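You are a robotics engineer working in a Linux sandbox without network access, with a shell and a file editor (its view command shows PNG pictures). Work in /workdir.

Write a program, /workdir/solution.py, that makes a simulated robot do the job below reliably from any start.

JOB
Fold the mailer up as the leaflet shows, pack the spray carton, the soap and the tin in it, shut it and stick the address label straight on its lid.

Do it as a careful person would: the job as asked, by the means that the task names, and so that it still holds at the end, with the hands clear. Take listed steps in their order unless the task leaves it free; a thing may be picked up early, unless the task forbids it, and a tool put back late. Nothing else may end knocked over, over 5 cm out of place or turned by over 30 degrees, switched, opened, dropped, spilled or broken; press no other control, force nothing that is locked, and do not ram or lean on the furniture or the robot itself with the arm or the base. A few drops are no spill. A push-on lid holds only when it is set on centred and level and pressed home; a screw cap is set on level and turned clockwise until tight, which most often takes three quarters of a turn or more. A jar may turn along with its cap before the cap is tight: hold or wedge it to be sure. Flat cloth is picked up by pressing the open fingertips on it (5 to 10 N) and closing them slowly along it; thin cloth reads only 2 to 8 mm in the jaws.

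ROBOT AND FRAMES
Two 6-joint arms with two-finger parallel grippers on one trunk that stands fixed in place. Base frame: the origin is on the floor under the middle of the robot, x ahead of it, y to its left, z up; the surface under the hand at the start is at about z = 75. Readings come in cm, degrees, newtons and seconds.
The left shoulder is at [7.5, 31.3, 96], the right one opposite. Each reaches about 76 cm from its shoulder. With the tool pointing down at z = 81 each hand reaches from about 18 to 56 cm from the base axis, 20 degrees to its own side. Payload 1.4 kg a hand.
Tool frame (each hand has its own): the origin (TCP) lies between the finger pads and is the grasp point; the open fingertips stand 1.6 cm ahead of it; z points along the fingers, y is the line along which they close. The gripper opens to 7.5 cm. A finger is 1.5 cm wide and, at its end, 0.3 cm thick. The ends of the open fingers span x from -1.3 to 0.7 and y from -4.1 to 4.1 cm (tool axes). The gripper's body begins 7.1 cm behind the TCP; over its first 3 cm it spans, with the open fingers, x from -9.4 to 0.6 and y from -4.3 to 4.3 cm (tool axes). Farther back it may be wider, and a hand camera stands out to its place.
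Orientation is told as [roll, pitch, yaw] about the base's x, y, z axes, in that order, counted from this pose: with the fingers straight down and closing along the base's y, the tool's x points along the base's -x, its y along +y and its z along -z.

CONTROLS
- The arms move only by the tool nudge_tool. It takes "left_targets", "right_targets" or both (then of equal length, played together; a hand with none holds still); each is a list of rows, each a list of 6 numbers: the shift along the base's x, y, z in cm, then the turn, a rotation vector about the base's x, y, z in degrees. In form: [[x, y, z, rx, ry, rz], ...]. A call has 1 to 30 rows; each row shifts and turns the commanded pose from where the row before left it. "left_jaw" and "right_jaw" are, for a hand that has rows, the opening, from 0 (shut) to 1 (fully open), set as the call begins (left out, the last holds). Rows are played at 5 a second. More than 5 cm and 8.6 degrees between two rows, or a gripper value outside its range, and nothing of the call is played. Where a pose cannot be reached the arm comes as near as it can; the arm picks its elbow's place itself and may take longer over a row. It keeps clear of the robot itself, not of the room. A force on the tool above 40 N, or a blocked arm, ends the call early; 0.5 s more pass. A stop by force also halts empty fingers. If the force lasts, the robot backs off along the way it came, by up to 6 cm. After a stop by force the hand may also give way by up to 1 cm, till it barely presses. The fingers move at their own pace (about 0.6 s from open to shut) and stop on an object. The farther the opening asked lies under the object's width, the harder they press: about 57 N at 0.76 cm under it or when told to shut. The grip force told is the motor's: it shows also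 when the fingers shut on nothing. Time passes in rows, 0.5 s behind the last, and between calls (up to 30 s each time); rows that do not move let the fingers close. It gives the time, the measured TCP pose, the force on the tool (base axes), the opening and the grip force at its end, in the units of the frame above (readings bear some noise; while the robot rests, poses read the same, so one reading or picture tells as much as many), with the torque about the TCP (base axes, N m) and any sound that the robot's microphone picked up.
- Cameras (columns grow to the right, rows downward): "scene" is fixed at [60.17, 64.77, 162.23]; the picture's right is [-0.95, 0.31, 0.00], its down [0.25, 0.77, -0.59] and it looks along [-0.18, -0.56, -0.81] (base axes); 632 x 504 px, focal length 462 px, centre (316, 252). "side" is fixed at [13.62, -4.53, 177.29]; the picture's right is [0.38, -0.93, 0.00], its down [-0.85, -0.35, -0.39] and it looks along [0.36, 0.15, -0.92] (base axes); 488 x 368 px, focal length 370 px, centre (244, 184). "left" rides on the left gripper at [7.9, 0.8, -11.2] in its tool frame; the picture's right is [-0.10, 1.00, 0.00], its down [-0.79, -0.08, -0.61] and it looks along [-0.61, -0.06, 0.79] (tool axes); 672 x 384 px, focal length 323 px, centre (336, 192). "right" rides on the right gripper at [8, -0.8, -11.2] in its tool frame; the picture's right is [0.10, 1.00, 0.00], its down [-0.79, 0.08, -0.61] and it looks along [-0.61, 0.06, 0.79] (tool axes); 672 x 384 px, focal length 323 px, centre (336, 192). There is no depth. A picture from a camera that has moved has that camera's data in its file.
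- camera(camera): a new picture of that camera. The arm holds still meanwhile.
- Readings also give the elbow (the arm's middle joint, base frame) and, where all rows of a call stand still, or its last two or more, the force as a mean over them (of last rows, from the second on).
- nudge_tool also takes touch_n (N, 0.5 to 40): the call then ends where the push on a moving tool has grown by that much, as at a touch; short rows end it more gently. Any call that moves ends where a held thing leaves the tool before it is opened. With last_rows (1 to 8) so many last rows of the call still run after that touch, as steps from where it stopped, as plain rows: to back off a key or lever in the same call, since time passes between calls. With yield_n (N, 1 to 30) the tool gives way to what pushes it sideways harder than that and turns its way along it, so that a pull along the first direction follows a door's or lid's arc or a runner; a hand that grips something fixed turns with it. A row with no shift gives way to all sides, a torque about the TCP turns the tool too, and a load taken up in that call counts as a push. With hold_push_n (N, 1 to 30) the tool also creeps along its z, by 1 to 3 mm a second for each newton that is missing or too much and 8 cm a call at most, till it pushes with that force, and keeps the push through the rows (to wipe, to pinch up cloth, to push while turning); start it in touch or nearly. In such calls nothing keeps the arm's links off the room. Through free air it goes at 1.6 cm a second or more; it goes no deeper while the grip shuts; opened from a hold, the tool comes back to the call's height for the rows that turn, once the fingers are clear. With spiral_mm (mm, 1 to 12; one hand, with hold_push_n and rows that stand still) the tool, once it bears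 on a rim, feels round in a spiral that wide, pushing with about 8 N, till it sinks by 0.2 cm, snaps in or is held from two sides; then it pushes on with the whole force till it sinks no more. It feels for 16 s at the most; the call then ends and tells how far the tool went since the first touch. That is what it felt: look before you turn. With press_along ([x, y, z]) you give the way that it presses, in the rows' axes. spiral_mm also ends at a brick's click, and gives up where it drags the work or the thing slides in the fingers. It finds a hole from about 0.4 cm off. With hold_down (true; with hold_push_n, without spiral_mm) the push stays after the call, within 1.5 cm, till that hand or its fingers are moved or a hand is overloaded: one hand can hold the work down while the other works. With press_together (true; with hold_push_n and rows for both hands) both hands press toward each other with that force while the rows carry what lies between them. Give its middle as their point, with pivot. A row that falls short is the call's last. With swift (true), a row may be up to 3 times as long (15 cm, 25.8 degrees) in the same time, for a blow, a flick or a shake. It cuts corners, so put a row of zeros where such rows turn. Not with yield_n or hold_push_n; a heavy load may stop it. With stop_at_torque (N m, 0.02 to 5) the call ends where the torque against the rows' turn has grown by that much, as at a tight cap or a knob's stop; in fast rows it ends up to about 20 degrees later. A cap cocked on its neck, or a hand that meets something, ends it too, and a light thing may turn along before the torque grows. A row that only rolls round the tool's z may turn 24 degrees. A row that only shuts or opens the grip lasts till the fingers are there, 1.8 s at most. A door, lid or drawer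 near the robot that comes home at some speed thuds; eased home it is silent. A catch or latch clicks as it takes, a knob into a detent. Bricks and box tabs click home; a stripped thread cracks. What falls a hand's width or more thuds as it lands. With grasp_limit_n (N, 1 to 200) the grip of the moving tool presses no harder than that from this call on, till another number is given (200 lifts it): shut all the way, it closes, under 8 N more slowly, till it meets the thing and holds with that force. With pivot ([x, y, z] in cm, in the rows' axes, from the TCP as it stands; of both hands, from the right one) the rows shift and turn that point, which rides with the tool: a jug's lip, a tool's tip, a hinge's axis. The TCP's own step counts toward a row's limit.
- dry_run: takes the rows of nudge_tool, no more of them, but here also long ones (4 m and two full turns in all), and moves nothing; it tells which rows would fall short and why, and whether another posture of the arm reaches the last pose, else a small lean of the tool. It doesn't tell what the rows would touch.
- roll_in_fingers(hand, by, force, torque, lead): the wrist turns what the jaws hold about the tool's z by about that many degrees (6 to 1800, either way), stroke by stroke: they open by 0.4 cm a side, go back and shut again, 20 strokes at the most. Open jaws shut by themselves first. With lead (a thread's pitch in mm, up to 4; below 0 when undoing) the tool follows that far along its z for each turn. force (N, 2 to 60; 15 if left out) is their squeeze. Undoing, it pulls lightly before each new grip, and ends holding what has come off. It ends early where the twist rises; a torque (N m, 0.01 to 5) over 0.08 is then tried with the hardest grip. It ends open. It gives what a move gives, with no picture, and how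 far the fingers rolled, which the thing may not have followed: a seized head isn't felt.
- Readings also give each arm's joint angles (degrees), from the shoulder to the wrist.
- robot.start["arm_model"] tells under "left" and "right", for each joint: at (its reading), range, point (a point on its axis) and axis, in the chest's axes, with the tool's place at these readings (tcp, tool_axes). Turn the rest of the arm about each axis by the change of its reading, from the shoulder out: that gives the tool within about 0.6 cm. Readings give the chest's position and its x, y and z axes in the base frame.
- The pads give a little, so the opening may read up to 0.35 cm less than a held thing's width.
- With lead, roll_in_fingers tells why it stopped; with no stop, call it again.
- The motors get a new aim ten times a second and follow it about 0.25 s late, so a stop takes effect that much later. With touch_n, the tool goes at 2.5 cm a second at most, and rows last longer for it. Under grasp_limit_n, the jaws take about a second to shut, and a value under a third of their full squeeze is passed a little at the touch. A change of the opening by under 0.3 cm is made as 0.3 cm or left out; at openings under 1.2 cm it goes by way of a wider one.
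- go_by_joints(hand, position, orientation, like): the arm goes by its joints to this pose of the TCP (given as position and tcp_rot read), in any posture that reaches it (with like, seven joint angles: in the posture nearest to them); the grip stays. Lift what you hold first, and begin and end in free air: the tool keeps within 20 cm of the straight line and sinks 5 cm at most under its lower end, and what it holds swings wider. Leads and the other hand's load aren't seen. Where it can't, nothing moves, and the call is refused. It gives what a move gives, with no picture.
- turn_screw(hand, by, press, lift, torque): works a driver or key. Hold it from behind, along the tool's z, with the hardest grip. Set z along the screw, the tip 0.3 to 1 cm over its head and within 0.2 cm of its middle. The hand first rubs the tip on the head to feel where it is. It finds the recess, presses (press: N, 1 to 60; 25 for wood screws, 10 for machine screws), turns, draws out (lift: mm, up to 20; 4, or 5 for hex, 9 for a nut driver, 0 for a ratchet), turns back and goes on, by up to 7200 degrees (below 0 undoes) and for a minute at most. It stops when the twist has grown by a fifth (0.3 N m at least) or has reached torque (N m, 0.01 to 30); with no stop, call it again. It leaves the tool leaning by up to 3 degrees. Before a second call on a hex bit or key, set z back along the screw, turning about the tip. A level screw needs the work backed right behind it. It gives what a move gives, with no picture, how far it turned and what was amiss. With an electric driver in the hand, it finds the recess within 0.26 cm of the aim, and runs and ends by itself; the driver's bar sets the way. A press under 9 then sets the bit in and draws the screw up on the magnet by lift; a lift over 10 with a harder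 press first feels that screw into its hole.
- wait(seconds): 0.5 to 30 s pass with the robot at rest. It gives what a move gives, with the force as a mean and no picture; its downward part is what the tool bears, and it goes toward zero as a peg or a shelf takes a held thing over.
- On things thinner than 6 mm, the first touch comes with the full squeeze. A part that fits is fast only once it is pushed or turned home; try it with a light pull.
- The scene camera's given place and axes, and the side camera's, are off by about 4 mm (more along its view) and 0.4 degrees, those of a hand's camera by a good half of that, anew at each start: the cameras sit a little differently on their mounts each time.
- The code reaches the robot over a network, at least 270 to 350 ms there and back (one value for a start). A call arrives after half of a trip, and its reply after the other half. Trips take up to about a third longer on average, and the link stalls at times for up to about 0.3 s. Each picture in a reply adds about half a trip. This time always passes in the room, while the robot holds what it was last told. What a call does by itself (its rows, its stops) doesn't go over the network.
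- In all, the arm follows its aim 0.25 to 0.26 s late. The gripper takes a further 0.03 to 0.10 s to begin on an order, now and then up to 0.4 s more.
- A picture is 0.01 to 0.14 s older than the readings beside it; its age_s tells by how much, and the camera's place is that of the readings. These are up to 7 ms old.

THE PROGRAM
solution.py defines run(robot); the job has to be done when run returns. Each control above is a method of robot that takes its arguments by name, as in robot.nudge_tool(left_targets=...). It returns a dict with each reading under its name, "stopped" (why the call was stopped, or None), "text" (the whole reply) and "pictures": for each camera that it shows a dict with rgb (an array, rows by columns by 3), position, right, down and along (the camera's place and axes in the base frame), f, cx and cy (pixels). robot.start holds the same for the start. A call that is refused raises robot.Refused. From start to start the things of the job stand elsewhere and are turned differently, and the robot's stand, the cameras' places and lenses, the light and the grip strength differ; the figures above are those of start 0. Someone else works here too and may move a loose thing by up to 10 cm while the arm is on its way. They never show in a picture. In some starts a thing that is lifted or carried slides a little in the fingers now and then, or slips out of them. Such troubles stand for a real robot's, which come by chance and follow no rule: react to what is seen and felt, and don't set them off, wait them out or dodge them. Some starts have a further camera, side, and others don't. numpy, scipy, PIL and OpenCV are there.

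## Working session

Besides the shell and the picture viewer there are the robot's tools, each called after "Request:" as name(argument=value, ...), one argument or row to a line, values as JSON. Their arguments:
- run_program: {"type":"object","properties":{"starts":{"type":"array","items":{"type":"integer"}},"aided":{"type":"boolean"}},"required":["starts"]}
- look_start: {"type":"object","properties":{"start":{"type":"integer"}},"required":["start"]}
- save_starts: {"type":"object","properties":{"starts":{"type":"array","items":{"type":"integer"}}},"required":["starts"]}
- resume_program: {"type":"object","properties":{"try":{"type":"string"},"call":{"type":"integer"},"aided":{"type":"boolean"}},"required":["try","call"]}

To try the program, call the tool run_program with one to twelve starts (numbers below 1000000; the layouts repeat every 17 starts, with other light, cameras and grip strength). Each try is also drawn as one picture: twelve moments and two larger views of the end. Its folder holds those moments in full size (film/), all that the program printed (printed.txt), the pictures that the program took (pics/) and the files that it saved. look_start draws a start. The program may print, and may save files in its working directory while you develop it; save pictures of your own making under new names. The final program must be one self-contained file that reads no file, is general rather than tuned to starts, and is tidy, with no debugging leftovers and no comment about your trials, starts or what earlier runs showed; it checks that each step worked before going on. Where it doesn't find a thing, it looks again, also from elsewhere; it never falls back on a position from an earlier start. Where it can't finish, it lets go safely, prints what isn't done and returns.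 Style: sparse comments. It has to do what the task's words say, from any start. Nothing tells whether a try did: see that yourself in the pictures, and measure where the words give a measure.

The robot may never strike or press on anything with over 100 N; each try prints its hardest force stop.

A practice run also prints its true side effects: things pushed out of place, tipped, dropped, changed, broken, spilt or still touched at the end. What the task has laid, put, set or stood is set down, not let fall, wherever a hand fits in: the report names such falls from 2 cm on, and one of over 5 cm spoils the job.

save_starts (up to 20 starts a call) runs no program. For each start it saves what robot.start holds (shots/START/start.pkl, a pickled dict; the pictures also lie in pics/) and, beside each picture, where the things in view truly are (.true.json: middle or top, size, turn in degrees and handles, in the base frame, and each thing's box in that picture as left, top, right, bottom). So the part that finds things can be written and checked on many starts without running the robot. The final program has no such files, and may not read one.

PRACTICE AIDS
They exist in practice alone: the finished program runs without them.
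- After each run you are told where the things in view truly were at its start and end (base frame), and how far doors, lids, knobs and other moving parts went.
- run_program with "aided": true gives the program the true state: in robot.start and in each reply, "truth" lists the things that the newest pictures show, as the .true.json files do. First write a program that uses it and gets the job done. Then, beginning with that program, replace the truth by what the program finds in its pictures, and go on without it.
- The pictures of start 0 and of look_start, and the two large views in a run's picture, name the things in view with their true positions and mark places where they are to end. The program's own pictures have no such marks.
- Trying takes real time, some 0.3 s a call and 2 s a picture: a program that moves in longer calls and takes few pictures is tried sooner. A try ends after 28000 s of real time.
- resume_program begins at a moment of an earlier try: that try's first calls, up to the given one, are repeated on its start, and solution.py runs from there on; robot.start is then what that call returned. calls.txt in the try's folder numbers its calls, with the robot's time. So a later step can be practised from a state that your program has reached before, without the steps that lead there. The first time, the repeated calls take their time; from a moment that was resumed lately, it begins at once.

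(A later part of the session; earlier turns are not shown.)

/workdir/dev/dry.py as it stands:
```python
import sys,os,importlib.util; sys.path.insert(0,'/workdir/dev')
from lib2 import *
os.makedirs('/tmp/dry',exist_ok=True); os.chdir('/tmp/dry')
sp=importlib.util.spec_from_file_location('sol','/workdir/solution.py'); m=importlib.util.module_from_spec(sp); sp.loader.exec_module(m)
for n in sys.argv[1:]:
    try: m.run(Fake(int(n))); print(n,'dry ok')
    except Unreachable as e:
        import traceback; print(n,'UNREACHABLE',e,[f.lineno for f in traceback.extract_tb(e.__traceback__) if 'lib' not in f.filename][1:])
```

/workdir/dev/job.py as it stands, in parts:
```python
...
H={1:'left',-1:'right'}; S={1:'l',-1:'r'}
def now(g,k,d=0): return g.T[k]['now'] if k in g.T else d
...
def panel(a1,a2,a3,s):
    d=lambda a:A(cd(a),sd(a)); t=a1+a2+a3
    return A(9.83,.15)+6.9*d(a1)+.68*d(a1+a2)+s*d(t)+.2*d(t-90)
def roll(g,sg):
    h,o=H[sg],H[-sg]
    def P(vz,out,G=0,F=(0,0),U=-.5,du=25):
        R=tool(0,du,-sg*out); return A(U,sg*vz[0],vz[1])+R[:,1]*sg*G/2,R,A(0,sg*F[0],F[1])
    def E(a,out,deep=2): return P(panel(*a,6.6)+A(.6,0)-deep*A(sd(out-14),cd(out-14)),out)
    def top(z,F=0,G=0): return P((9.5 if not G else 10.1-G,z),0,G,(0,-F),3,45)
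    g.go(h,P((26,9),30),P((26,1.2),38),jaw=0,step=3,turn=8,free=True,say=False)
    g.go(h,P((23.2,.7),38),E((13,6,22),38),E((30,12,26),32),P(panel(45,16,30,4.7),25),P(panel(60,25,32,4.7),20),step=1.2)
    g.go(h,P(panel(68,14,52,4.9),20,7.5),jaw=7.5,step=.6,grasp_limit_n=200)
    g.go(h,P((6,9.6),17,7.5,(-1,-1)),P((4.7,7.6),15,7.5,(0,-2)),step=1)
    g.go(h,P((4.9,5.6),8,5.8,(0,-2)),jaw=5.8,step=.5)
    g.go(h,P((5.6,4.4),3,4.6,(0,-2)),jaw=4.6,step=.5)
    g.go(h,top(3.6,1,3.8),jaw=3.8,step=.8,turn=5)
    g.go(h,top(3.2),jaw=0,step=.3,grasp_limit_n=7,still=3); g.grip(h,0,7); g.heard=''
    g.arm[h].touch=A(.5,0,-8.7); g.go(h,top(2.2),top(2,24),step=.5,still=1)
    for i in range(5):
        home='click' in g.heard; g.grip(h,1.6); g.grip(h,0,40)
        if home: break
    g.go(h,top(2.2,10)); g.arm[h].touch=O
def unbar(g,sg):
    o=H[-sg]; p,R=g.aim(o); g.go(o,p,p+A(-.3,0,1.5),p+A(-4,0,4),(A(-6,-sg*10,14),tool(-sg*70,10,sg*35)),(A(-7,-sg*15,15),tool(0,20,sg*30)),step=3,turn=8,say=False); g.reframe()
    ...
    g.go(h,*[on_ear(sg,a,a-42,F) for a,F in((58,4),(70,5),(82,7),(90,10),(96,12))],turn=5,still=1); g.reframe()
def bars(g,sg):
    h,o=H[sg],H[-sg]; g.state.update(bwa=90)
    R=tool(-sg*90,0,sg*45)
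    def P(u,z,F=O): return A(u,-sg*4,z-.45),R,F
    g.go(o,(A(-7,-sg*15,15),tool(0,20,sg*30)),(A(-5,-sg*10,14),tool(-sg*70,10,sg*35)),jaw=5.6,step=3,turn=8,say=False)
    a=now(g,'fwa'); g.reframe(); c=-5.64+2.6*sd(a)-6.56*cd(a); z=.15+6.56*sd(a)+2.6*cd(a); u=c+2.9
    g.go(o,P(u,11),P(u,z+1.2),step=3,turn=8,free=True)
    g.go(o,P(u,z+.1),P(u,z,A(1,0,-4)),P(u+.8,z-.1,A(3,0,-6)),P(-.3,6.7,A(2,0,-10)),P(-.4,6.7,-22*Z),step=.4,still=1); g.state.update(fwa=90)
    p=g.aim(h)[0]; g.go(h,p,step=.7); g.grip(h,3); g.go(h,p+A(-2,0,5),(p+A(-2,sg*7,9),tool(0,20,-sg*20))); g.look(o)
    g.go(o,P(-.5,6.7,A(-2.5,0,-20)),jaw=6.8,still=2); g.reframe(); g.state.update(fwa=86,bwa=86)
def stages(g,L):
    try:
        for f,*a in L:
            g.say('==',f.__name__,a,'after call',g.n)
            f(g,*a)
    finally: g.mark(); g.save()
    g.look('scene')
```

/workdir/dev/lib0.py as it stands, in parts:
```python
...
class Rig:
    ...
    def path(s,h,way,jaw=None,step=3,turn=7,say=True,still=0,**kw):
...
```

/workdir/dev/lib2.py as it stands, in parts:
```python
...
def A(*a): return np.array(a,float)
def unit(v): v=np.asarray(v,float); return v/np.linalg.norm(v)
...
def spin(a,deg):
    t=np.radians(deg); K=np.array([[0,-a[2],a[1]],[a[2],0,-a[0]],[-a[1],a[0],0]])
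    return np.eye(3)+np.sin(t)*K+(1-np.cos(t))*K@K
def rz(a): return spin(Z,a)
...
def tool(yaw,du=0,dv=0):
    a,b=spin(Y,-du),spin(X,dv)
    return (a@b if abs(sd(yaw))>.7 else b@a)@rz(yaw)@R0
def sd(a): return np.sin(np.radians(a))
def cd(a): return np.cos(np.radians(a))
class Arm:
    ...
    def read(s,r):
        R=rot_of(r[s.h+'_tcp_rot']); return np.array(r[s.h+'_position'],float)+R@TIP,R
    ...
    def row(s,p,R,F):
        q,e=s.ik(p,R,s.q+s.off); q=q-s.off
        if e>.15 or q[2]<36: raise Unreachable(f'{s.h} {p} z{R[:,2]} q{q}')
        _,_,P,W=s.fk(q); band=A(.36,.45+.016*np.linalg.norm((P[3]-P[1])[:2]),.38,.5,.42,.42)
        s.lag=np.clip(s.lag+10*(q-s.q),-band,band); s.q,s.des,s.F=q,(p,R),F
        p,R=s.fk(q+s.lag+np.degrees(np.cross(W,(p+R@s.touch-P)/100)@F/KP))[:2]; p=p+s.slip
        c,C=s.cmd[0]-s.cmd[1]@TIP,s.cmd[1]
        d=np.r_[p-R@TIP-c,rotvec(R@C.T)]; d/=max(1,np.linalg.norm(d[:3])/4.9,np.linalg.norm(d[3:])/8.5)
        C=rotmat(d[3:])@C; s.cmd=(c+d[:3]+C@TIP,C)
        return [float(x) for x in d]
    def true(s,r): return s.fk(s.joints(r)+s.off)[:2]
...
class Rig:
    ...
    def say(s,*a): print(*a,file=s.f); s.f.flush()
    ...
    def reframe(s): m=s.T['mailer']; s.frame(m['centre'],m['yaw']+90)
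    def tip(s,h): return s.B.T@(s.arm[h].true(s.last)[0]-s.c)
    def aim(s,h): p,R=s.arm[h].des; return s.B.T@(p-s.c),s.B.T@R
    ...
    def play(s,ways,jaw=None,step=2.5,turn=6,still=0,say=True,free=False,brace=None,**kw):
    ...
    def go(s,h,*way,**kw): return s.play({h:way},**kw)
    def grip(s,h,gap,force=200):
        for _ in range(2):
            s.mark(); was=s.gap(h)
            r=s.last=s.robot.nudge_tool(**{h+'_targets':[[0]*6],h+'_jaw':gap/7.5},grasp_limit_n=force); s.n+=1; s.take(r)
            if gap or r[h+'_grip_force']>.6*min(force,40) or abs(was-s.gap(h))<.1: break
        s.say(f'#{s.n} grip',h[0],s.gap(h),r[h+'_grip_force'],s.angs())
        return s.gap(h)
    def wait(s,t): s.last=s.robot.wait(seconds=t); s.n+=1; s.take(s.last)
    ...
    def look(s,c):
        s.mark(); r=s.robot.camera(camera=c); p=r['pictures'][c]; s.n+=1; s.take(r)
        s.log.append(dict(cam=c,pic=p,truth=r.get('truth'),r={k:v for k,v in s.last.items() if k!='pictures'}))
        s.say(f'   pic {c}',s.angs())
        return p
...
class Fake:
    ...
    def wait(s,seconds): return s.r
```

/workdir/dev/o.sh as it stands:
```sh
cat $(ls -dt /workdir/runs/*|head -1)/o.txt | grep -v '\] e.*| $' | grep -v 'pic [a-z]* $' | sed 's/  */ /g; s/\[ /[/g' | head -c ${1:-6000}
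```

```bash
cd /workdir; sh dev/o.sh
```

```text
== test [] after call 144
#145 l [3. 9.5 2. ] e [-0.5 0.4 -0.9] F [0 -2 26] g 0.9 | @=(38.7, 5.5, 75.2, 4, 0) bwa=82 fwa=89 lbea=90 lfea=90 liwa=120 lowa=90 lwto=60 rbea=90 rfea=90 riwa=108 rlwi=1 rowa=90 rwto=72
 [90.3, 60.1, 119.5] [9.19 0.39] 88.9 82.5 [2.47 9.9 1.07] [-0.2, -2.3, 25.5] 35.9
jaw 0 20 0.9
 [90.3, 60.3, 119.3] [9.19 0.38] 88.9 82.5 [2.48 9.91 1.07] [0.5, -0.9, 26.6] 36.1
jaw 0 10 0.9
 [90.3, 60.5, 119.1] [9.19 0.38] 88.9 82.5 [2.48 9.91 1.06] [0.6, -2.0, 25.1] 35.4
jaw 0 5 0.9
 [90.3, 60.7, 119.0] [9.2 0.38] 88.9 82.5 [2.48 9.91 1.06] [0.3, -1.7, 26.2] 35.8
jaw 0 2 0.9
 [90.3, 60.8, 118.9] [9.2 0.38] 88.9 82.5 [2.48 9.91 1.06] [1.0, -0.7, 25.9] 35.6
jaw 0.5 200 0.87
 [90.3, 61.0, 118.7] [9.2 0.38] 88.9 82.5 [2.48 9.92 1.06] [0.8, -0.8, 25.9] 40.0
jaw 0.7 200 0.87
 [90.3, 61.2, 118.5] [9.2 0.37] 88.9 82.5 [2.47 9.92 1.06] [-0.5, -1.3, 24.8] 39.7
jaw 0.85 200 0.87
 [90.3, 61.3, 118.4] [9.2 0.37] 88.9 82.5 [2.47 9.92 1.06] [0.1, 0.3, 25.0] 39.7
jaw 1 200 1.1
 [90.1, 69.3, 108.6] [8.94 0.29] 88.9 82.5 [2.48 9.83 1.01] [-1.7, 1.1, 25.3] 19.7
jaw 0 40 0.99
 [89.9, 69.5, 109.3] [9.05 0.29] 88.9 82.5 [2.49 9.86 1.01] [-1.9, 0.9, 26.1] 33.5
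jaw 0.85 200 1.01
 [89.9, 69.4, 109.5] [9.06 0.29] 88.9 82.5 [2.49 9.86 1.01] [-1.5, -0.7, 23.8] 17.2
jaw 0 40 0.99
 [89.9, 69.4, 109.7] [9.08 0.29] 88.9 82.5 [2.49 9.87 1.01] [-2.8, -0.5, 24.9] 32.7
jaw 0.9 200 0.87
 [89.9, 70.6, 109.5] [9.2 0.28] 88.9 82.5 [2.46 9.96 1. ] [-1.4, -3.0, 24.9] 57.1
 pic scene @=(38.7, 5.5, 75.1, 5, 0) liwa=109 lwto=71 rwto=73
```

```bash
cd /workdir; python3 - <<'E'
s=open('dev/lib2.py').read()
s=s.replace("np.degrees(np.cross(W,(p+R@s.touch-P)/100)@F/KP)","np.degrees((np.cross(W,p-P)@F+np.cross(W,R@s.touch)@Z*F[2])/100/KP)")
open('dev/lib2.py','w').write(s)
s=open('dev/job.py').read()
a=s.index("    g.arm[h].touch=A(.5,0,-8.7)"); b=s.index("def unbar")
s=s[:a]+'''    seat(g,sg)
def seat(g,sg):
    h=H[sg]
    def top(z,down=0,out=0): return A(3,sg*9.5,z),tool(0,45),A(0,sg*out,-down)
    def show():
        a=[now(g,S[sg]+k) for k in('owa','wto','iwa')]; g.say('    ',a,panel(*a,7)-.2*A(cd(sum(a)-90),sd(sum(a)-90)),now(g,'fwa'),now(g,'bwa'),g.last[h+'_grip_force'])
    g.arm[h].touch=A(.5,0,-8.7); g.heard=''
    for i in range(4):
        g.go(h,top(1.8,6),step=.5,still=1); show(); g.grip(h,0,45); show()
        g.go(h,top(1.8,29,10),still=1); g.grip(h,1.3); show()
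        if 'click' in g.heard: break
    g.grip(h,0,45); g.grip(h,1.3); show()
    g.go(h,top(2.2,10)); g.grip(h,0,30); g.arm[h].touch=O
'''+s[b:]
open('dev/job.py','w').write(s)
E
cat > solution.py <<'E'
import sys; sys.path.insert(0,'/workdir/dev')
from job import *
def run(robot):
    g=Rig(robot,66,143)
    stages(g,[(seat,1),(seat,-1)])
E
python3 dev/dry.py 3 | tail -1
```

```text
3 dry ok
```

Request:
resume_program(
  try="066_start3",
  call=143,
  aided=true,
)

```text
start 3: the program ran to its end; ended at 380 s after 29 calls; force stops 0; side effects: order box right side is still touched; order box right inner is still touched; order box left side is still touched; order box left inner is still touched; order box right roll is still touched; order box left roll is still touched; picture: runs/068_start3/film.png
truly, at the start (base frame, cm): mailer middle [40.2, 9.3, 75.1], turned -89.0 degrees; spray carton middle [42.0, 47.9, 75.9], turned -149.0 degrees; mailer inside top [40.6, 9.3, 75.3], turned -89.0 degrees; soap middle [31.4, -19.2, 75.8], turned 57.0 degrees; tin middle [29.3, 31.5, 75.8], turned 24.0 degrees; address label middle [54.8, -23.6, 82.5], turned -67.0 degrees; mailer left front ear middle [30.9, 21.1, 75.1], turned to -0.0 degrees (shut 90.0, open 0.0); mailer right front ear middle [31.5, -2.9, 75.1], turned to -0.0 degrees (shut 90.0, open 0.0); mailer left outer wall middle [39.9, 22.6, 75.1], turned to -0.0 degrees (shut 90.0, open 0.0); mailer left wall top middle [39.8, 26.3, 75.1], turned to 0.0 degrees (shut 90.0, open 0.0); mailer left inner wall middle [39.7, 30.1, 75.1], turned to 0.0 degrees (shut 90.0, open 0.0); mailer front wall middle [31.1, 9.1, 75.1], turned to 0.0 degrees (shut 90.0, open 0.0); mailer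 right wall top middle [40.6, -7.8, 75.1], turned to 0.0 degrees (shut 90.0, open 0.0); mailer right outer wall middle [40.5, -4.0, 75.1], turned to -0.0 degrees (shut 90.0, open 0.0); mailer right inner wall middle [40.6, -11.5, 75.1], turned to 0.0 degrees (shut 90.0, open 0.0); mailer left back ear middle [48.9, 21.5, 75.1], turned to 0.0 degrees (shut 90.0, open 0.0)
truly, at the end (base frame, cm): mailer middle [38.7, 5.8, 75.2], turned -84.0 degrees; spray carton middle [42.0, 47.9, 75.9], turned -149.0 degrees; mailer inside top [39.1, 5.9, 75.3], turned -84.0 degrees; soap middle [31.4, -19.2, 75.8], turned 57.0 degrees; tin middle [29.3, 31.5, 75.8], turned 24.0 degrees; address label middle [54.8, -23.6, 82.5], turned -67.0 degrees; mailer left outer wall middle [37.7, 15.6, 78.6], turned to 89.9 degrees (shut 90.0, open 0.0); mailer left inner wall middle [37.8, 15.0, 78.9], turned to 108.4 degrees (shut 90.0, open 0.0); mailer right back ear middle [43.2, -3.3, 78.7], turned to 89.5 degrees (shut 90.0, open 0.0); mailer right outer wall middle [39.8, -4.0, 78.6], turned to 89.6 degrees (shut 90.0, open 0.0); mailer right inner wall middle [39.7, -3.3, 78.7], turned to 91.1 degrees (shut 90.0, open 0.0); mailer left back ear middle [41.2, 15.6, 78.7], turned to 89.5 degrees (shut 90.0, open 0.0); mailer left wall top middle [37.8, 15.3, 82.2], turned to 71.7 degrees (shut 90.0, open 0.0); mailer left front ear middle [34.6, 15.0, 78.5], turned to 89.5 degrees (shut 90.0, open 0.0); mailer right wall top middle [39.7, -3.6, 82.1], turned to 89.3 degrees (shut 90.0, open 0.0); mailer right front ear middle [36.5, -4.0, 78.5], turned to 89.5 degrees (shut 90.0, open 0.0)
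truly, parts that move: mailer left front ear turns from 90 (shut) to 0 (open) degrees: -0 at the start, -0 to 102.7 on the way, 89.5 at the end; mailer right front ear turns from 90 (shut) to 0 (open) degrees: -0 at the start, -0 to 102.9 on the way, 89.5 at the end; mailer left outer wall turns from 90 (shut) to 0 (open) degrees: -0 at the start, -0 to 90.7 on the way, 89.9 at the end; mailer left wall top turns from 90 (shut) to 0 (open) degrees: 0 at the start, 0 to 71.7 on the way, 71.7 at the end; mailer left inner wall turns from 90 (shut) to 0 (open) degrees: 0 at the start, 0 to 130.9 on the way, 108.4 at the end; mailer front wall turns from 90 (shut) to 0 (open) degrees: 0 at the start, 0 to 89.1 on the way, 88.9 at the end; mailer right wall top turns from 90 (shut) to 0 (open) degrees: 0 at the start, 0 to 95.9 on the way, 89.3 at the end; mailer right outer wall turns from 90 (shut) to 0 (open) degrees: -0 at the start, -0 to 90.7 on the way, 89.6 at the end
```

```bash
cd /workdir; sh dev/o.sh
```

```text
== seat [1] after call 143
#144 l [3. 9.5 1.8] e [0. -0.1 -0. ] F [-4 1 10] g 1.16 | @=(38.6, 5.5, 75.1, 5, 0) bwa=82 fwa=89 lbea=90 lfea=90 liwa=122 lowa=90 lwto=54 rbea=90 rfea=90 riwa=108 rlwi=1 rowa=90 rwto=72
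 [90.4, 54.0, 122.4] [8.84 0.46] 88.9 82.5 8.6
#145 grip l 0.87 41.2 @=(38.6, 5.5, 75.2, 5, 0) liwa=121 lwto=59
 [90.4, 58.6, 121.0] [9.2 0.4] 88.9 82.5 41.2
 !! 146 ["left hand out of reach, approached as far as the arm can: row 8 (row 8: the arm would meet the robot's body; short by 1.5 cm and 3.0 degrees)"]
#146 l [2.5 10.2 1.1] e [-0. -0. -0.] F [-3 -7 25] g 0.87 | liwa=120 lwto=60
#147 grip l 1.25 0.0 @=(38.6, 5.5, 75.1, 5, 0) liwa=107 lwto=70
 [89.8, 69.7, 107.4] [8.84 0.3 ] 88.9 82.5 0.0
 !! 148 ["left hand out of reach, approached as far as the arm can: row 2 (row 2: the arm would meet the robot's body; short by 0.5 cm and 1.0 degrees)"]
#148 l [2.6 10.1 1.3] e [-0. -0. -0.] F [-5 -9 22] g 1.25 | @=(38.6, 5.6, 75.1, 5, 0) liwa=108
 [89.8, 69.7, 107.5] [8.85 0.3 ] 88.9 82.5 0.2
#149 grip l 0.93 37.9 @=(38.7, 5.6, 75.2, 5, 0) liwa=110
 [89.9, 69.9, 110.2] [9.2 0.28] 88.9 82.5 37.9
 !! 150 ["left hand out of reach, approached as far as the arm can: row 1 (row 1: the arm would meet the robot's body; short by 0.7 cm and 2.0 degrees)"]
#151 grip l 1.25 0.1 @=(38.7, 5.6, 75.1, 5, 0) liwa=109 lwto=69
 [89.9, 69.4, 109.3] [9.03 0.29] 88.9 82.5 0.1
 !! 152 ["left hand out of reach, approached as far as the arm can: row 1 (row 1: the arm would meet the robot's body; short by 0.6 cm and 2.0 degrees)"]
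 [89.9, 69.4, 109.3] [9.03 0.29] 88.9 82.5 0.0
#153 grip l 0.9 39.0 @=(38.7, 5.6, 75.2, 5, 0) liwa=110 lwto=70
 [89.9, 70.4, 109.7] [9.2 0.28] 88.9 82.5 39.0
 !! 154 ["left hand out of reach, approached as far as the arm can: row 1 (row 1: the arm would meet the robot's body; short by 0.6 cm and 2.0 degrees)"]
#154 l [2.6 10.2 1.3] e [-0. -0. -0.] F [0 -11 20] g 0.9 | @=(38.7, 5.7, 75.2, 5, 0) lwto=71
#155 grip l 1.28 0.0 @=(38.7, 5.7, 75.1, 5, 0) liwa=109 lwto=69
 [89.9, 69.4, 109.3] [9.03 0.29] 88.9 82.5 0.0
 !! 156 ["left hand out of reach, approached as far as the arm can: row 1 (row 1: the arm would meet the robot's body; short by 0.5 cm and 2.0 degrees)"]
 [89.9, 69.4, 109.3] [9.03 0.29] 88.9 82.5 0.1
#157 grip l 0.99 40.1 @=(38.7, 5.7, 75.2, 5, 0) liwa=110
 [89.9, 69.4, 109.6] [9.07 0.29] 88.9 82.5 40.1
 !! 158 ["left hand out of reach, approached as far as the arm can: row 1 (row 1: the arm would meet the robot's body; short by 0.6 cm and 2.0 degrees)"]
#158 l [2.6 10.3 1.3] e [-0. -0. -0.] F [-2 -8 20] g 0.93 | lwto=70
#159 grip l 1.28 0.1 liwa=109 lwto=69
 [89.9, 69.4, 109.4] [9.05 0.29] 88.9 82.5 0.1
#160 grip l 0.93 39.5 liwa=110 lwto=70
#161 grip l 1.28 0.1 liwa=109 lwto=69 rwto=73
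 [89.9, 69.4, 109.3] [9.03 0.29] 88.9 82.5 0.1
 !! 162 ["left hand out of reach, approached as far as the arm can: row 1 (row 1: the arm would meet the robot's body; short by 0.4 cm and 1.0 degrees)"]
#163 grip l 1.04 28.5 
== seat [-1] after call 163
#164 r [3. -9.5 1.8] e [0.2 0.4 0.7] F [-1 2 12] g 0.87 | @=(38.7, 5.8, 75.2, 6, 0) liwa=110
 [89.9, 72.7, 107.5] [9.21 0.25] 88.9 82.5 31.9
#165 grip r 0.84 57.0 
 [89.9, 72.7, 107.5] [9.21 0.25] 88.9 82.5 57.0
#166 r [3. -9.5 1.8] e [-0.6 -0.2 -0.6] F [-1 12 33] g 0.84 | liwa=109 lwto=71 riwa=107
 !! 167 ['heard: click, click']
#167 grip r 1.16 0.2 @=(38.7, 5.8, 75.1, 6, 0) rbea=89 riwa=97 rwto=82
 [89.5, 82.0, 97.3] [9.07 0.15] 88.9 82.5 0.2
#168 grip r 0.87 40.5 rbea=90 riwa=96 rwto=85
#169 grip r 1.19 0.1 rbea=89 riwa=91 rwto=88
 [89.5, 88.1, 91.3] [9.08 0.08] 88.9 82.5 0.1
#170 r [3. -9.5 2.2] e [0.4 0.5 0.3] F [0 -1 5] g 1.28 | lwto=72 rbea=90 rwto=89
#171 grip r 0.9 32.1 liwa=108
 pic scene @=(38.7, 5.8, 75.2, 6, 0)
```

```bash
cd /workdir; python3 - <<'E'
s=open('dev/job.py').read()
s=s.replace("def bars(g,sg):","""def shove(g,sg,x):
    h=H[sg]; p,R=g.aim(h); d=g.B.T@A(x-g.c[0],0,0)
    g.go(h,(p,R,-5*Z),(p+d,R,-5*Z+2*unit(d)),(p+d,R,-12*Z),step=.7,still=1); g.reframe()
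def bars(g,sg):""")
s=s.replace("top(1.8,29,10)","top(1.8,33,6)")
open('dev/job.py','w').write(s)
E
cat > solution.py <<'E'
import sys; sys.path.insert(0,'/workdir/dev')
from job import *
def run(robot):
    g=Rig(robot,51,104)
    stages(g,[(shove,-1,41.5),(bars,-1),(roll,-1),(unbar,-1),(roll,1),(off_wall,-1),(off_wall,1),(park,1,-1)])
E
python3 dev/dry.py 3 | tail -1
```

```text
3 dry ok
```

Request:
resume_program(
  try="051_start3",
  call=104,
  aided=true,
)

```text
start 3: the program ran to its end; ended at 392 s after 68 calls; force stops 2, the hardest at 42 N; side effects: none; picture: runs/069_start3/film.png
truly, at the start (base frame, cm): mailer middle [40.2, 9.3, 75.1], turned -89.0 degrees; spray carton middle [42.0, 47.9, 75.9], turned -149.0 degrees; mailer inside top [40.6, 9.3, 75.3], turned -89.0 degrees; soap middle [31.4, -19.2, 75.8], turned 57.0 degrees; tin middle [29.3, 31.5, 75.8], turned 24.0 degrees; address label middle [54.8, -23.6, 82.5], turned -67.0 degrees; mailer left front ear middle [30.9, 21.1, 75.1], turned to -0.0 degrees (shut 90.0, open 0.0); mailer right front ear middle [31.5, -2.9, 75.1], turned to -0.0 degrees (shut 90.0, open 0.0); mailer left outer wall middle [39.9, 22.6, 75.1], turned to -0.0 degrees (shut 90.0, open 0.0); mailer left wall top middle [39.8, 26.3, 75.1], turned to 0.0 degrees (shut 90.0, open 0.0); mailer left inner wall middle [39.7, 30.1, 75.1], turned to 0.0 degrees (shut 90.0, open 0.0); mailer front wall middle [31.1, 9.1, 75.1], turned to 0.0 degrees (shut 90.0, open 0.0); mailer right wall top middle [40.6, -7.8, 75.1], turned to 0.0 degrees (shut 90.0, open 0.0); mailer right outer wall middle [40.5, -4.0, 75.1], turned to -0.0 degrees (shut 90.0, open 0.0); mailer right inner wall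 middle [40.6, -11.5, 75.1], turned to 0.0 degrees (shut 90.0, open 0.0); mailer left back ear middle [48.9, 21.5, 75.1], turned to 0.0 degrees (shut 90.0, open 0.0)
truly, at the end (base frame, cm): mailer middle [42.7, 6.3, 75.1], turned -83.0 degrees; spray carton middle [42.0, 47.9, 75.9], turned -149.0 degrees; mailer inside top [43.1, 6.3, 75.3], turned -83.0 degrees; soap middle [31.4, -19.2, 75.8], turned 57.0 degrees; tin middle [29.3, 31.5, 75.8], turned 24.0 degrees; address label middle [54.8, -23.6, 82.5], turned -67.0 degrees; mailer left wall top middle [41.5, 15.7, 82.1], turned to 87.4 degrees (shut 90.0, open 0.0); mailer left lid wing middle [47.1, 18.2, 87.5], turned to 0.1 degrees (shut 90.0, open 0.0); mailer left front ear middle [38.3, 15.3, 78.5], turned to 89.5 degrees (shut 90.0, open 0.0); mailer left outer wall middle [41.4, 16.1, 78.6], turned to 89.6 degrees (shut 90.0, open 0.0); mailer left inner wall middle [41.5, 15.4, 78.7], turned to 92.0 degrees (shut 90.0, open 0.0); mailer left back ear middle [44.6, 16.1, 78.5], turned to 89.5 degrees (shut 90.0, open 0.0); mailer right front ear middle [40.7, -3.5, 78.5], turned to 89.5 degrees (shut 90.0, open 0.0); mailer right wall top middle [43.9, -3.2, 82.1], turned to 89.6 degrees (shut 90.0, open 0.0); mailer right outer wall middle [43.9, -3.5, 78.6], turned to 89.6 degrees (shut 90.0, open 0.0); mailer right lid wing middle [49.9, -4.1, 87.5], turned to 1.0 degrees (shut 90.0, open 0.0)
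truly, parts that move: mailer left front ear turns from 90 (shut) to 0 (open) degrees: -0 at the start, -0 to 103.3 on the way, 89.5 at the end; mailer right front ear turns from 90 (shut) to 0 (open) degrees: -0 at the start, -0 to 102.9 on the way, 89.5 at the end; mailer left outer wall turns from 90 (shut) to 0 (open) degrees: -0 at the start, -0 to 90.5 on the way, 89.6 at the end; mailer left wall top turns from 90 (shut) to 0 (open) degrees: 0 at the start, 0 to 88.5 on the way, 87.4 at the end; mailer left inner wall turns from 90 (shut) to 0 (open) degrees: 0 at the start, 0 to 118.4 on the way, 92 at the end; mailer front wall turns from 90 (shut) to 0 (open) degrees: 0 at the start, 0 to 92.5 on the way, 89.1 at the end; mailer right wall top turns from 90 (shut) to 0 (open) degrees: 0 at the start, 0 to 95.7 on the way, 89.6 at the end; mailer right outer wall turns from 90 (shut) to 0 (open) degrees: -0 at the start, -0 to 90.7 on the way, 89.6 at the end
```

```bash
cd /workdir; sh dev/o.sh 9000
```

```text
== shove [-1, 41.5] after call 104
#105 r [6.3 -9.2 4.2] e [-0.2 0.2 0.1] F [-7 -2 18] g 0.23 | @=(41.5, 6.1, 75.1, 7, 0) bwa=92 fwa=69 lbea=86 lfea=103 li=-1 liwa=20 lwto=1 rbea=90 rfea=103 riwa=13 rlwi=1 rwto=6
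== bars [-1] after call 105
#108 l [-0.4 4. 6.2] e [0.3 0.5 -0.6] F [1 0 20] g 5.6 | fwa=92 lfea=100
#110 grip r 3.02 0.1 
#113 l [-0.5 4. 6.2] e [0.4 0.5 -0.6] F [5 1 20] g 6.79 | bwa=85 fwa=89 lbea=85 lfea=101 li=0
== roll [-1] after call 113
#115 r [-0.5 -11.4 11.1] e [-0. -0.6 -0.4] F [-6 -4 1] g 0.0 | fwa=90 riwa=22 rowa=65 rwto=14
#116 r [-0.5 -12.8 9.6] e [0.3 0. 0.1] F [0 1 3] g 7.48 | riwa=19 rowa=84 rwto=12
#117 r [-0.5 -8.3 6.6] e [0. -0. -0.1] F [-4 -2 3] g 7.48 | rbea=95 riwa=28 rowa=91 rwto=72
#118 r [-0.5 -7.8 5.2] e [0. 0.3 -0. ] F [-4 -4 3] g 5.8 | rfea=102 riwa=30 rwto=91
#119 r [-0.5 -7.9 4.3] e [-0. 0.7 0.1] F [-5 -3 2] g 4.58 | rbea=89 rfea=92 riwa=38 rowa=89 rwto=96
#120 r [3. -8.2 3.6] e [-0.6 0.8 -0.3] F [-1 1 3] g 3.8 | @=(41.6, 6.1, 75.1, 8, 0) lbea=86 rbea=90 rfea=90 riwa=55
#121 r [3. -9.5 3.2] e [-0.2 1.3 0.2] F [-1 3 0] g 2.35 | fwa=89 lbea=87 riwa=69 rwto=94
#122 grip r 2.35 10.5 riwa=70
#123 r [3. -9.5 1.8] e [-0.3 1.3 1.2] F [-7 0 15] g 2.35 | rwto=93
 [89.2, 93.1, 70.4] [7.17 0.34] 89.3 85.2 10.5
#124 grip r 0.87 41.3 @=(41.7, 6.2, 75.1, 8, 0) lbea=88 lfea=102 riwa=110 rowa=90 rwto=70
 [90.0, 69.8, 110.3] [9.2 0.28] 89.4 85.2 41.3
 !! 125 ['stopped in row 11 (right hand): the arm was blocked; the commanded pose is now the measured one']
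#125 r [3. -8.8 3. ] e [-0. -0. -0.] F [-3 0 6] g 0.84 | @=(41.7, 6.2, 75.2, 8, 0) riwa=108 rwto=72
 !! 126 ["right hand out of reach, approached as far as the arm can: row 1 (row 1: the arm can't take that pose from this posture; short by 0.0 cm and 3.0 degre"]
#126 grip r 1.25 0.0 @=(41.7, 6.2, 75.1, 8, 0) bwa=83 fwa=88 riwa=104 rwto=76
 [89.7, 75.7, 103.6] [9.09 0.22] 88.4 83.4 0.0
 !! 127 ['heard: click, click']
#127 r [3. -9.5 1.8] e [0. 0.8 0.8] F [-9 -1 19] g 1.25 | @=(41.7, 6.2, 75.1, 9, 0) rbea=91 riwa=95 rwto=84
 [90.1, 84.1, 95.4] [9.09 0.12] 87.6 83.4 0.4
#128 grip r 0.87 41.0 @=(41.9, 6.3, 75.1, 8, 0) bwa=84 lbea=89 rbea=90 riwa=94 rwto=87
 [89.8, 87.0, 93.5] [9.21 0.09] 87.6 84.4 41.0
 !! 129 ['stopped in row 9 (right hand): the force on the tool passed its limit at 40 N (the readings are from after the stop); the commanded pose is now the me']
#129 r [3.2 -8.7 2.8] e [-0. -0. -0.] F [-1 1 10] g 0.87 | @=(41.9, 6.3, 75.2, 8, 0) bwa=86 riwa=92 rwto=88
#130 grip r 1.28 0.0 @=(41.9, 6.2, 75.1, 9, 0) lfea=101 rwto=87
 [89.6, 87.4, 92.0] [9.08 0.09] 87.7 86.2 0.0
#131 grip r 0.87 41.0 @=(41.8, 6.3, 75.2, 9, 0) rwto=88
#132 grip r 1.28 0.1 @=(41.8, 6.2, 75.2, 9, 0) rwto=87
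 [89.6, 87.2, 92.2] [9.08 0.09] 87.7 86.3 0.1
#133 r [3. -9.5 2.2] e [-0.1 0.6 -0.1] F [-8 -1 19] g 1.28 | @=(41.8, 6.2, 75.1, 9, 0) riwa=89 rwto=91
#134 grip r 0.9 35.4 @=(42.1, 6.2, 75.1, 7, 0)
== unbar [-1] after call 134
== roll [1] after call 135
#137 l [-0.5 11.4 11.1] e [0. 0.2 -0.3] F [-3 2 -1] g 0.0 | @=(42.2, 6.2, 75.1, 7, 0) liwa=40 lowa=63 lwto=11
#138 l [-0.5 12.8 9.6] e [0.4 0. 0.1] F [0 0 2] g 7.51 | liwa=34 lowa=80 lwto=8
#139 l [-0.5 8.3 6.6] e [0.1 0.4 -0.5] F [-2 3 3] g 7.51 | lbea=93 liwa=54 lowa=90 lwto=36
#140 l [-0.5 7.8 5.2] e [0.1 -0. -0.3] F [-1 1 2] g 5.8 | liwa=61 lwto=50
#141 l [-0.5 7.9 4.3] e [0.1 0.1 -0.2] F [-3 2 3] g 4.61 | liwa=70 lwto=58
#142 l [3. 8.2 3.6] e [-0.9 0.3 -0.9] F [1 -2 1] g 3.83 | @=(42.3, 6.2, 75.1, 7, 0) lbea=90 lfea=91 liwa=88 lowa=88 lwto=59
#143 l [3. 9.5 3.2] e [-0.3 0.3 -0.4] F [2 -4 1] g 0.96 | lfea=90 liwa=118 lowa=90 lwto=61
#144 grip l 0.93 8.0 @=(42.3, 6.2, 75.2, 7, 0)
#145 l [3. 9.5 1.8] e [0.1 0.3 -0.1] F [-3 0 9] g 0.96 | @=(42.3, 6.2, 75.1, 7, 0) liwa=116 lwto=64
 [90.3, 63.9, 115.9] [9.19 0.35] 87.7 86.5 3.9
#146 grip l 0.84 57.1 liwa=115 lwto=65
 [90.1, 64.8, 115.1] [9.2 0.34] 87.7 86.5 57.1
 !! 148 ['stopped in row 1 (left hand): the force on the tool passed its limit at 42 N (the readings are from after the stop); the commanded pose is now the mea']
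#148 grip l 1.39 16.4 @=(42.4, 6.2, 75.2, 7, 0) liwa=102 lwto=72
 [89.5, 72.0, 101.7] [8.42 0.31] 87.7 86.5 16.4
 !! 149 ['stopped in row 1 (left hand): the held thing left the tool; the commanded pose is now the measured one']
#149 l [3.3 9.7 1.8] e [-0. -0. -0.] F [0 -1 2] g 1.33 | @=(42.5, 6.3, 75.2, 7, 0) liwa=107 lwto=68
 [89.7, 68.2, 107.1] [8.63 0.33] 87.7 86.5 0.7
#150 grip l 0.87 41.4 liwa=110 lwto=70
 [90.0, 69.6, 110.4] [9.19 0.29] 87.7 86.5 41.4
#152 grip l 1.22 0.1 @=(42.4, 6.3, 75.2, 7, 0) liwa=109
 [89.8, 69.9, 108.7] [9.02 0.29] 87.7 86.5 0.1
#153 l [3. 9.5 1.8] e [0.2 0.3 -0.1] F [2 -1 2] g 1.28 | lwto=69
 [89.9, 69.4, 109.1] [9.01 0.29] 87.7 86.5 0.0
#154 grip l 0.87 40.5 @=(42.5, 6.3, 75.2, 7, 0) liwa=110 lwto=70 riwa=90
 [89.9, 70.0, 110.1] [9.2 0.28] 87.7 86.5 40.5
#155 l [3. 9.5 1.8] e [-0.5 1.2 -0.9] F [-1 -6 26] g 0.87 | @=(42.4, 6.3, 75.2, 7, 0)
#156 grip l 1.22 0.1 liwa=109
 [89.8, 70.0, 108.8] [9.04 0.29] 87.7 86.5 0.1
 [89.9, 69.5, 109.2] [9.03 0.29] 87.7 86.5 0.0
#158 grip l 0.87 40.8 liwa=110
 [89.9, 69.9, 110.2] [9.2 0.28] 87.7 86.5 40.8
#160 grip l 1.22 0.0 @=(42.4, 6.4, 75.2, 7, 0) liwa=109
 [89.8, 70.0, 108.6] [9.02 0.29] 87.7 86.5 0.0
#161 grip l 0.9 40.5 liwa=110
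 !! 162 ['heard: click, click']
#162 grip l 1.22 0.0 liwa=92 lwto=88
 [89.5, 87.8, 91.6] [9.08 0.08] 87.7 86.5 0.0
#164 grip l 0.9 29.3 
== off_wall [-1] after call 164
#166 grip r 3.48 0.0 @=(42.4, 6.4, 75.2, 8, 1) rwto=90
#167 r [-4.2 -11.7 13.6] e [0. 0. -0.2] F [-4 -2 -2] g 3.48 | @=(42.4, 6.4, 75.3, 8, 1) bwa=89
== off_wall [1] after call 167
#169 grip l 3.48 0.1 @=(42.7, 6.3, 75.1, 7, 0) fwa=89 lwto=87
== park [1, -1] after call 170
```

```bash
cd /workdir; python3 - <<'E'
import json,glob,numpy as np
for n in range(17):
    T={t['name']:t for f in glob.glob(f'shots/{n}/pics/*.true.json') for t in json.load(open(f))['things']}
    def s(k,sg):
        if k not in T: return ' '*22
        t=T[k]; c=t['centre']; return f"{c[0]:4.0f},{c[1]:4.0f} y{t['yaw']:5.0f} r{np.hypot(c[0]-6,c[1]-30*sg):3.0f} "
    m=T['mailer']
    print(f"{n:2d} M {m['centre'][0]:4.0f},{m['centre'][1]:4.0f},{m['yaw']+90:4.0f} | C",s('spray carton',1),'T',s('tin',1),'S',s('soap',-1),'L',s('address label',-1))
print({k:{a:b for a,b in T[k].items() if a!='box'} for k in('spray carton','tin','soap','address label','mailer inside')})
E
python3 dev/mont.py 69 3 0.6; ls runs/069*/film | head -20
```

```text
 0 M   41,   8,   7 | C   50,  42 y   58 r 45  T   52,  31 y   67 r 47  S   40, -23 y -104 r 34  L   61, -28 y  -57 r 55 
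 1 M   46,  -1,  25 | C   42,  31 y   37 r 36  T   64,  30 y   52 r 58  S   39, -33 y  -35 r 33  L   53, -43 y  -59 r 49 
 2 M   38,   6, -11 | C   41,  39 y  129 r 36  T   62,  26 y  -54 r 56  S   42, -21 y -112 r 37  L   57, -28 y  -73 r 51 
 3 M   40,   9,   1 | C   42,  48 y -149 r 40  T   29,  32 y   24 r 23  S   31, -19 y   57 r 28  L   55, -24 y  -67 r 49 
 4 M   33,   7,  -3 | C   48,  46 y   73 r 45  T   64,  22 y   35 r 59  S   35, -27 y -124 r 30  L   48, -23 y -122 r 43 
 5 M   29,  16, -24 | C   39,  47 y  -67 r 37  T   49,  31 y   78 r 43  S   27, -20 y  -86 r 23  L   36, -27 y  -96 r 30 
 6 M   28,   7,   2 | C   54,  30 y   62 r 48  T   50,  40 y  170 r 45  S   32, -29 y    1 r 26  L   44, -26 y  -72 r 38 
 7 M   37,  10,   5 | C   46,  42 y  -72 r 41  T   60,  29 y  119 r 54  S   35, -21 y  -83 r 31  L   45, -27 y  -75 r 39 
 8 M   36,   1,  -4 | C   59,  26 y  156 r 53  T   43,  31 y  151 r 37  S   40, -32 y   88 r 34  L   53, -27 y  -92 r 48 
 9 M   30,   8,  10 | C   59,  37 y   84 r 53  T   40,  36 y  -80 r 34  S   49, -12 y   -1 r 47  L   40, -25 y -122 r 34 
10 M   29,   2, -22 | C   54,  32 y  167 r 48  T   27,  32 y   62 r 21  S   22, -29 y   73 r 16  L   37, -29 y  -71 r 31 
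11 M   29,  13, -23 | C   48,  42 y -138 r 43  T   49,  27 y -150 r 43  S   23, -21 y -171 r 19  L   38, -31 y  -90 r 32 
12 M   28,   1,  15 | C   36,  26 y  -23 r 31  T   36,  42 y   61 r 32  S   50, -15 y  119 r 46  L   35, -30 y -102 r 29 
13 M   44,  -3,  -6 | C   44,  30 y -137 r 38  T   62,  21 y  147 r 57  S   67, -25 y    6 r 61  L   61, -37 y  -86 r 56 
14 M   38,   2, -22 | C   50,  35 y   80 r 45  T   60,  28 y  -60 r 54  S   39, -32 y   63 r 33  L   54, -32 y  -74 r 48 
15 M   40,  -5, -35 | C   36,  40 y   16 r 31  T   62,  21 y -180 r 56  S   39, -31 y  -96 r 33  L   64, -33 y  -96 r 58 
16 M   37,   9,  -1 | C   30,  49 y  126 r 31  T   46,  38 y  163 r 41  S   46, -19 y  -72 r 41  L   57, -15 y -106 r 53 
{'spray carton': {'name': 'spray carton', 'centre': [30.1, 49.3, 75.9], 'size': [10.5, 3.4, 1.8], 'yaw': 126.0, 'tilt': 0, 'foot_top_z': [75.0, 76.8]}, 'tin': {'name': 'tin', 'centre': [46.0, 37.8, 75.8], 'size': [4.6, 4.6, 1.6], 'yaw': 163.0, 'tilt': 0, 'foot_top_z': [75.0, 76.6]}, 'soap': {'name': 'soap', 'centre': [45.5, -19.0, 75.8], 'size': [7.0, 4.6, 1.7], 'yaw': -72.0, 'tilt': 0, 'foot_top_z': [75.0, 76.7]}, 'address label': {'name': 'address label', 'centre': [56.8, -15.0, 82.5], 'size': [6.0, 8.0, 0.0], 'yaw': -106.0, 'tilt': 0, 'foot_top_z': [82.5, 82.6]}, 'mailer inside': {'name': 'mailer inside', 'top': [37.3, 9.0, 75.3], 'size': [15.2, 8.6], 'yaw': -91.0}}
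00_249s.png
01_265s.png
02_281s.png
03_297s.png
04_313s.png
05_331s.png
06_331s.png
07_349s.png
08_369s.png
09_389s.png
10_392s.png
11_392s.pngTraceback (most recent call last):
  File "/workdir/dev/mont.py", line 3, in <module>
    run=sorted(glob.glob(f'/workdir/runs/{sys.argv[1]}*'))[-1] if sys.argv[1]!='last' else sorted(glob.glob('/workdir/runs/*'),key=os.path.getmtime)[-1]
        ~~~~~~~~~~~~~~~~~~~~~~~~~~~~~~~~~~~~~~~~~~~~~~~~~~^^^^
IndexError: list index out of range
```

View /workdir/runs/069_start3/film.png

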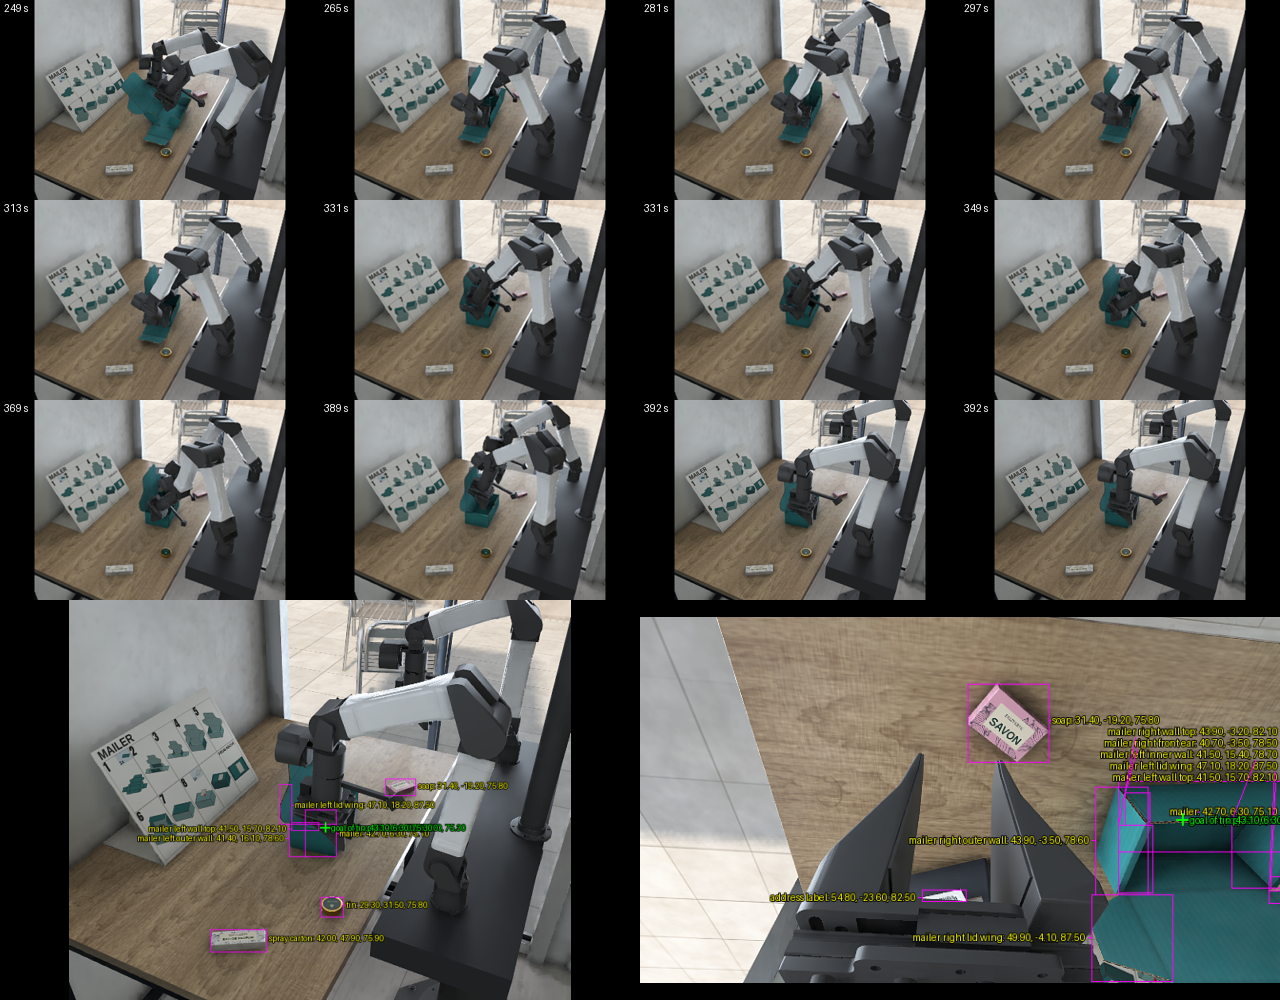

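```bash
cd /workdir; tail -3 runs/069*/calls.txt; python3 - <<'E'
s=open('dev/job.py').read()
a=s.index("def seat(g,sg):"); b=s.index("def unbar")
s=s[:a]+'''def seat(g,sg):
    h=H[sg]; g.arm[h].touch=A(.5,0,-8.7); g.heard=''
    def top(z,down=0,out=0): return A(3,sg*9.5,z),tool(0,45),A(0,sg*out,-down)
    def show():
        a=[now(g,S[sg]+k) for k in('owa','wto','iwa')]; g.say('    ',a,panel(*a,7)-.2*A(cd(sum(a)-90),sd(sum(a)-90)),now(g,'fwa'),now(g,'bwa'),g.last[h+'_grip_force'])
    g.go(h,top(1.8,3),step=.5,still=1); z=g.tip(h)[2]
    for i in range(4):
        g.go(h,top(z,2),still=1); g.grip(h,0); show()
        g.go(h,top(z,20,4),still=1); F=np.clip(20+27-g.last[h+'_wrist_force'][2],15,32); g.go(h,top(z,F,4),still=1)
        for j in range(3):
            home='click' in g.heard; g.grip(h,1.3); show(); g.grip(h,0); show()
            if home: break
        if 'click' in g.heard: break
    g.grip(h,1.3); g.go(h,top(z,8)); g.grip(h,0,30); g.arm[h].touch=O
'''+s[b:]
s=s.replace("def stages(g,L):",'''ITEMS={'spray carton':(1,3.4,(3.2,2.2),14),'tin':(1,4.6,(-.8,5),0),'soap':(-1,4.6,(-.8,-3.8),0)}
def pack(g,name):
    sg,w,(u,v),du=ITEMS[name]; h=H[sg]; t=g.T[name]; g.reframe(); L=10; g.state.update(BOX)
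    c=A(*t['centre'][:2],75.45); head=np.degrees(np.arctan2(c[1]-30*sg,c[0]-6))
    yaw=head+(0 if name=='tin' else (t['yaw']-head+90)%180-90); R=g.B.T@rz(yaw)@tool(0,L); p=g.B.T@(c-g.c)
    g.go(h,(p+13*Z,R),p+4*Z,jaw=7.5,step=4,turn=8,free=True,say=False); g.look(h)
    g.go(h,p,step=1.2); g.grip(h,0,20)
    R=tool(-sg*90,0,-sg*L); g.go(h,p+3*Z,(A(-2,sg*21,5),R),A(-2,sg*20,11.5),A(-1,v,11.5),step=4,turn=8,free=True); g.look(h); g.reframe()
    R=tool(-sg*90,du,-sg*L); q=A(u,v,.75+w/2*sd(du)); up=-spin(Y,-du/2)@Z*-1
    g.go(h,(q+9*up,R),q+2*up,step=2,free=True); g.go(h,q-.2*Z,step=.5,still=1); g.grip(h,w+.7)
    g.go(h,q+3*Z,q+9*up,A(-2,v+sg*3,13),step=2); g.look(h); g.say(name,g.B.T@(A(*g.T[name]['centre'])-g.c),g.T[name]['yaw'],g.T[name]['tilt'])
    g.go(h,A(-4,sg*20,14),step=4,say=False)
BOX=dict(fwa=90,bwa=90,**{c+k:90 for c in 'lr' for k in('fea','bea','owa','wto','iwa')})
def on_wing(sg,a,back=0,r=3.9):
    Q=rz(sg*a); R=Q@tool(-sg*90,0,-sg*38); return A(5.64,sg*8.7,14.2)+Q@Y*sg*r-R[:,2]*back,R
def wings(g):
    g.reframe(); g.state.update(BOX)
    g.play({H[s]:[on_wing(s,0,9),on_wing(s,0,4)] for s in H},jaw=4,step=4,turn=8,free=True); g.reframe()
    g.play({H[s]:[on_wing(s,0)] for s in H},step=1.5,free=True); g.play({H[s]:[on_wing(s,0)] for s in H},jaw=0,grasp_limit_n=40,still=5)
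    def turn(a,b):
        g.play({H[s]:[on_wing(s,x) for x in np.linspace(a[i],b[i],13)[1:]] for i,s in enumerate(H)},turn=8,still=1)
    turn((0,0),(60,30)); turn((60,30),(125,45)); g.wait(15); turn((125,45),(72,72)); turn((72,72),(70,125)); g.wait(15); turn((70,125),(73,73))
    g.play({H[s]:[on_wing(s,73)] for s in H},jaw=2.5,still=2); g.play({H[s]:[on_wing(s,73,4),on_wing(s,60,8)] for s in H}); g.state.update(llwi=73,rlwi=73)
def stages(g,L):''')
open('dev/job.py','w').write(s)
E
cat > solution.py <<'E'
import sys; sys.path.insert(0,'/workdir/dev')
from job import *
def run(robot):
    g=Rig(robot,69,171)
    stages(g,[(pack,'soap'),(pack,'tin'),(pack,'spray carton'),(wings,),(park,1,-1)])
E
python3 dev/dry.py 3
```

```text
170 389.4 s nudge_tool
171 391.7 s nudge_tool
172 392.0 s camera
  L 187 l 9 finger+:bwa[1-2] finger+:li[1-3] tip+:bwa[1-2]
3 UNREACHABLE right [ 50.51 -11.02  96.29] z[-0.08  0.61 -0.79] q[ 14.03  49.66  36.25  86.    52.34 -81.09] [5, 204, 194]
```

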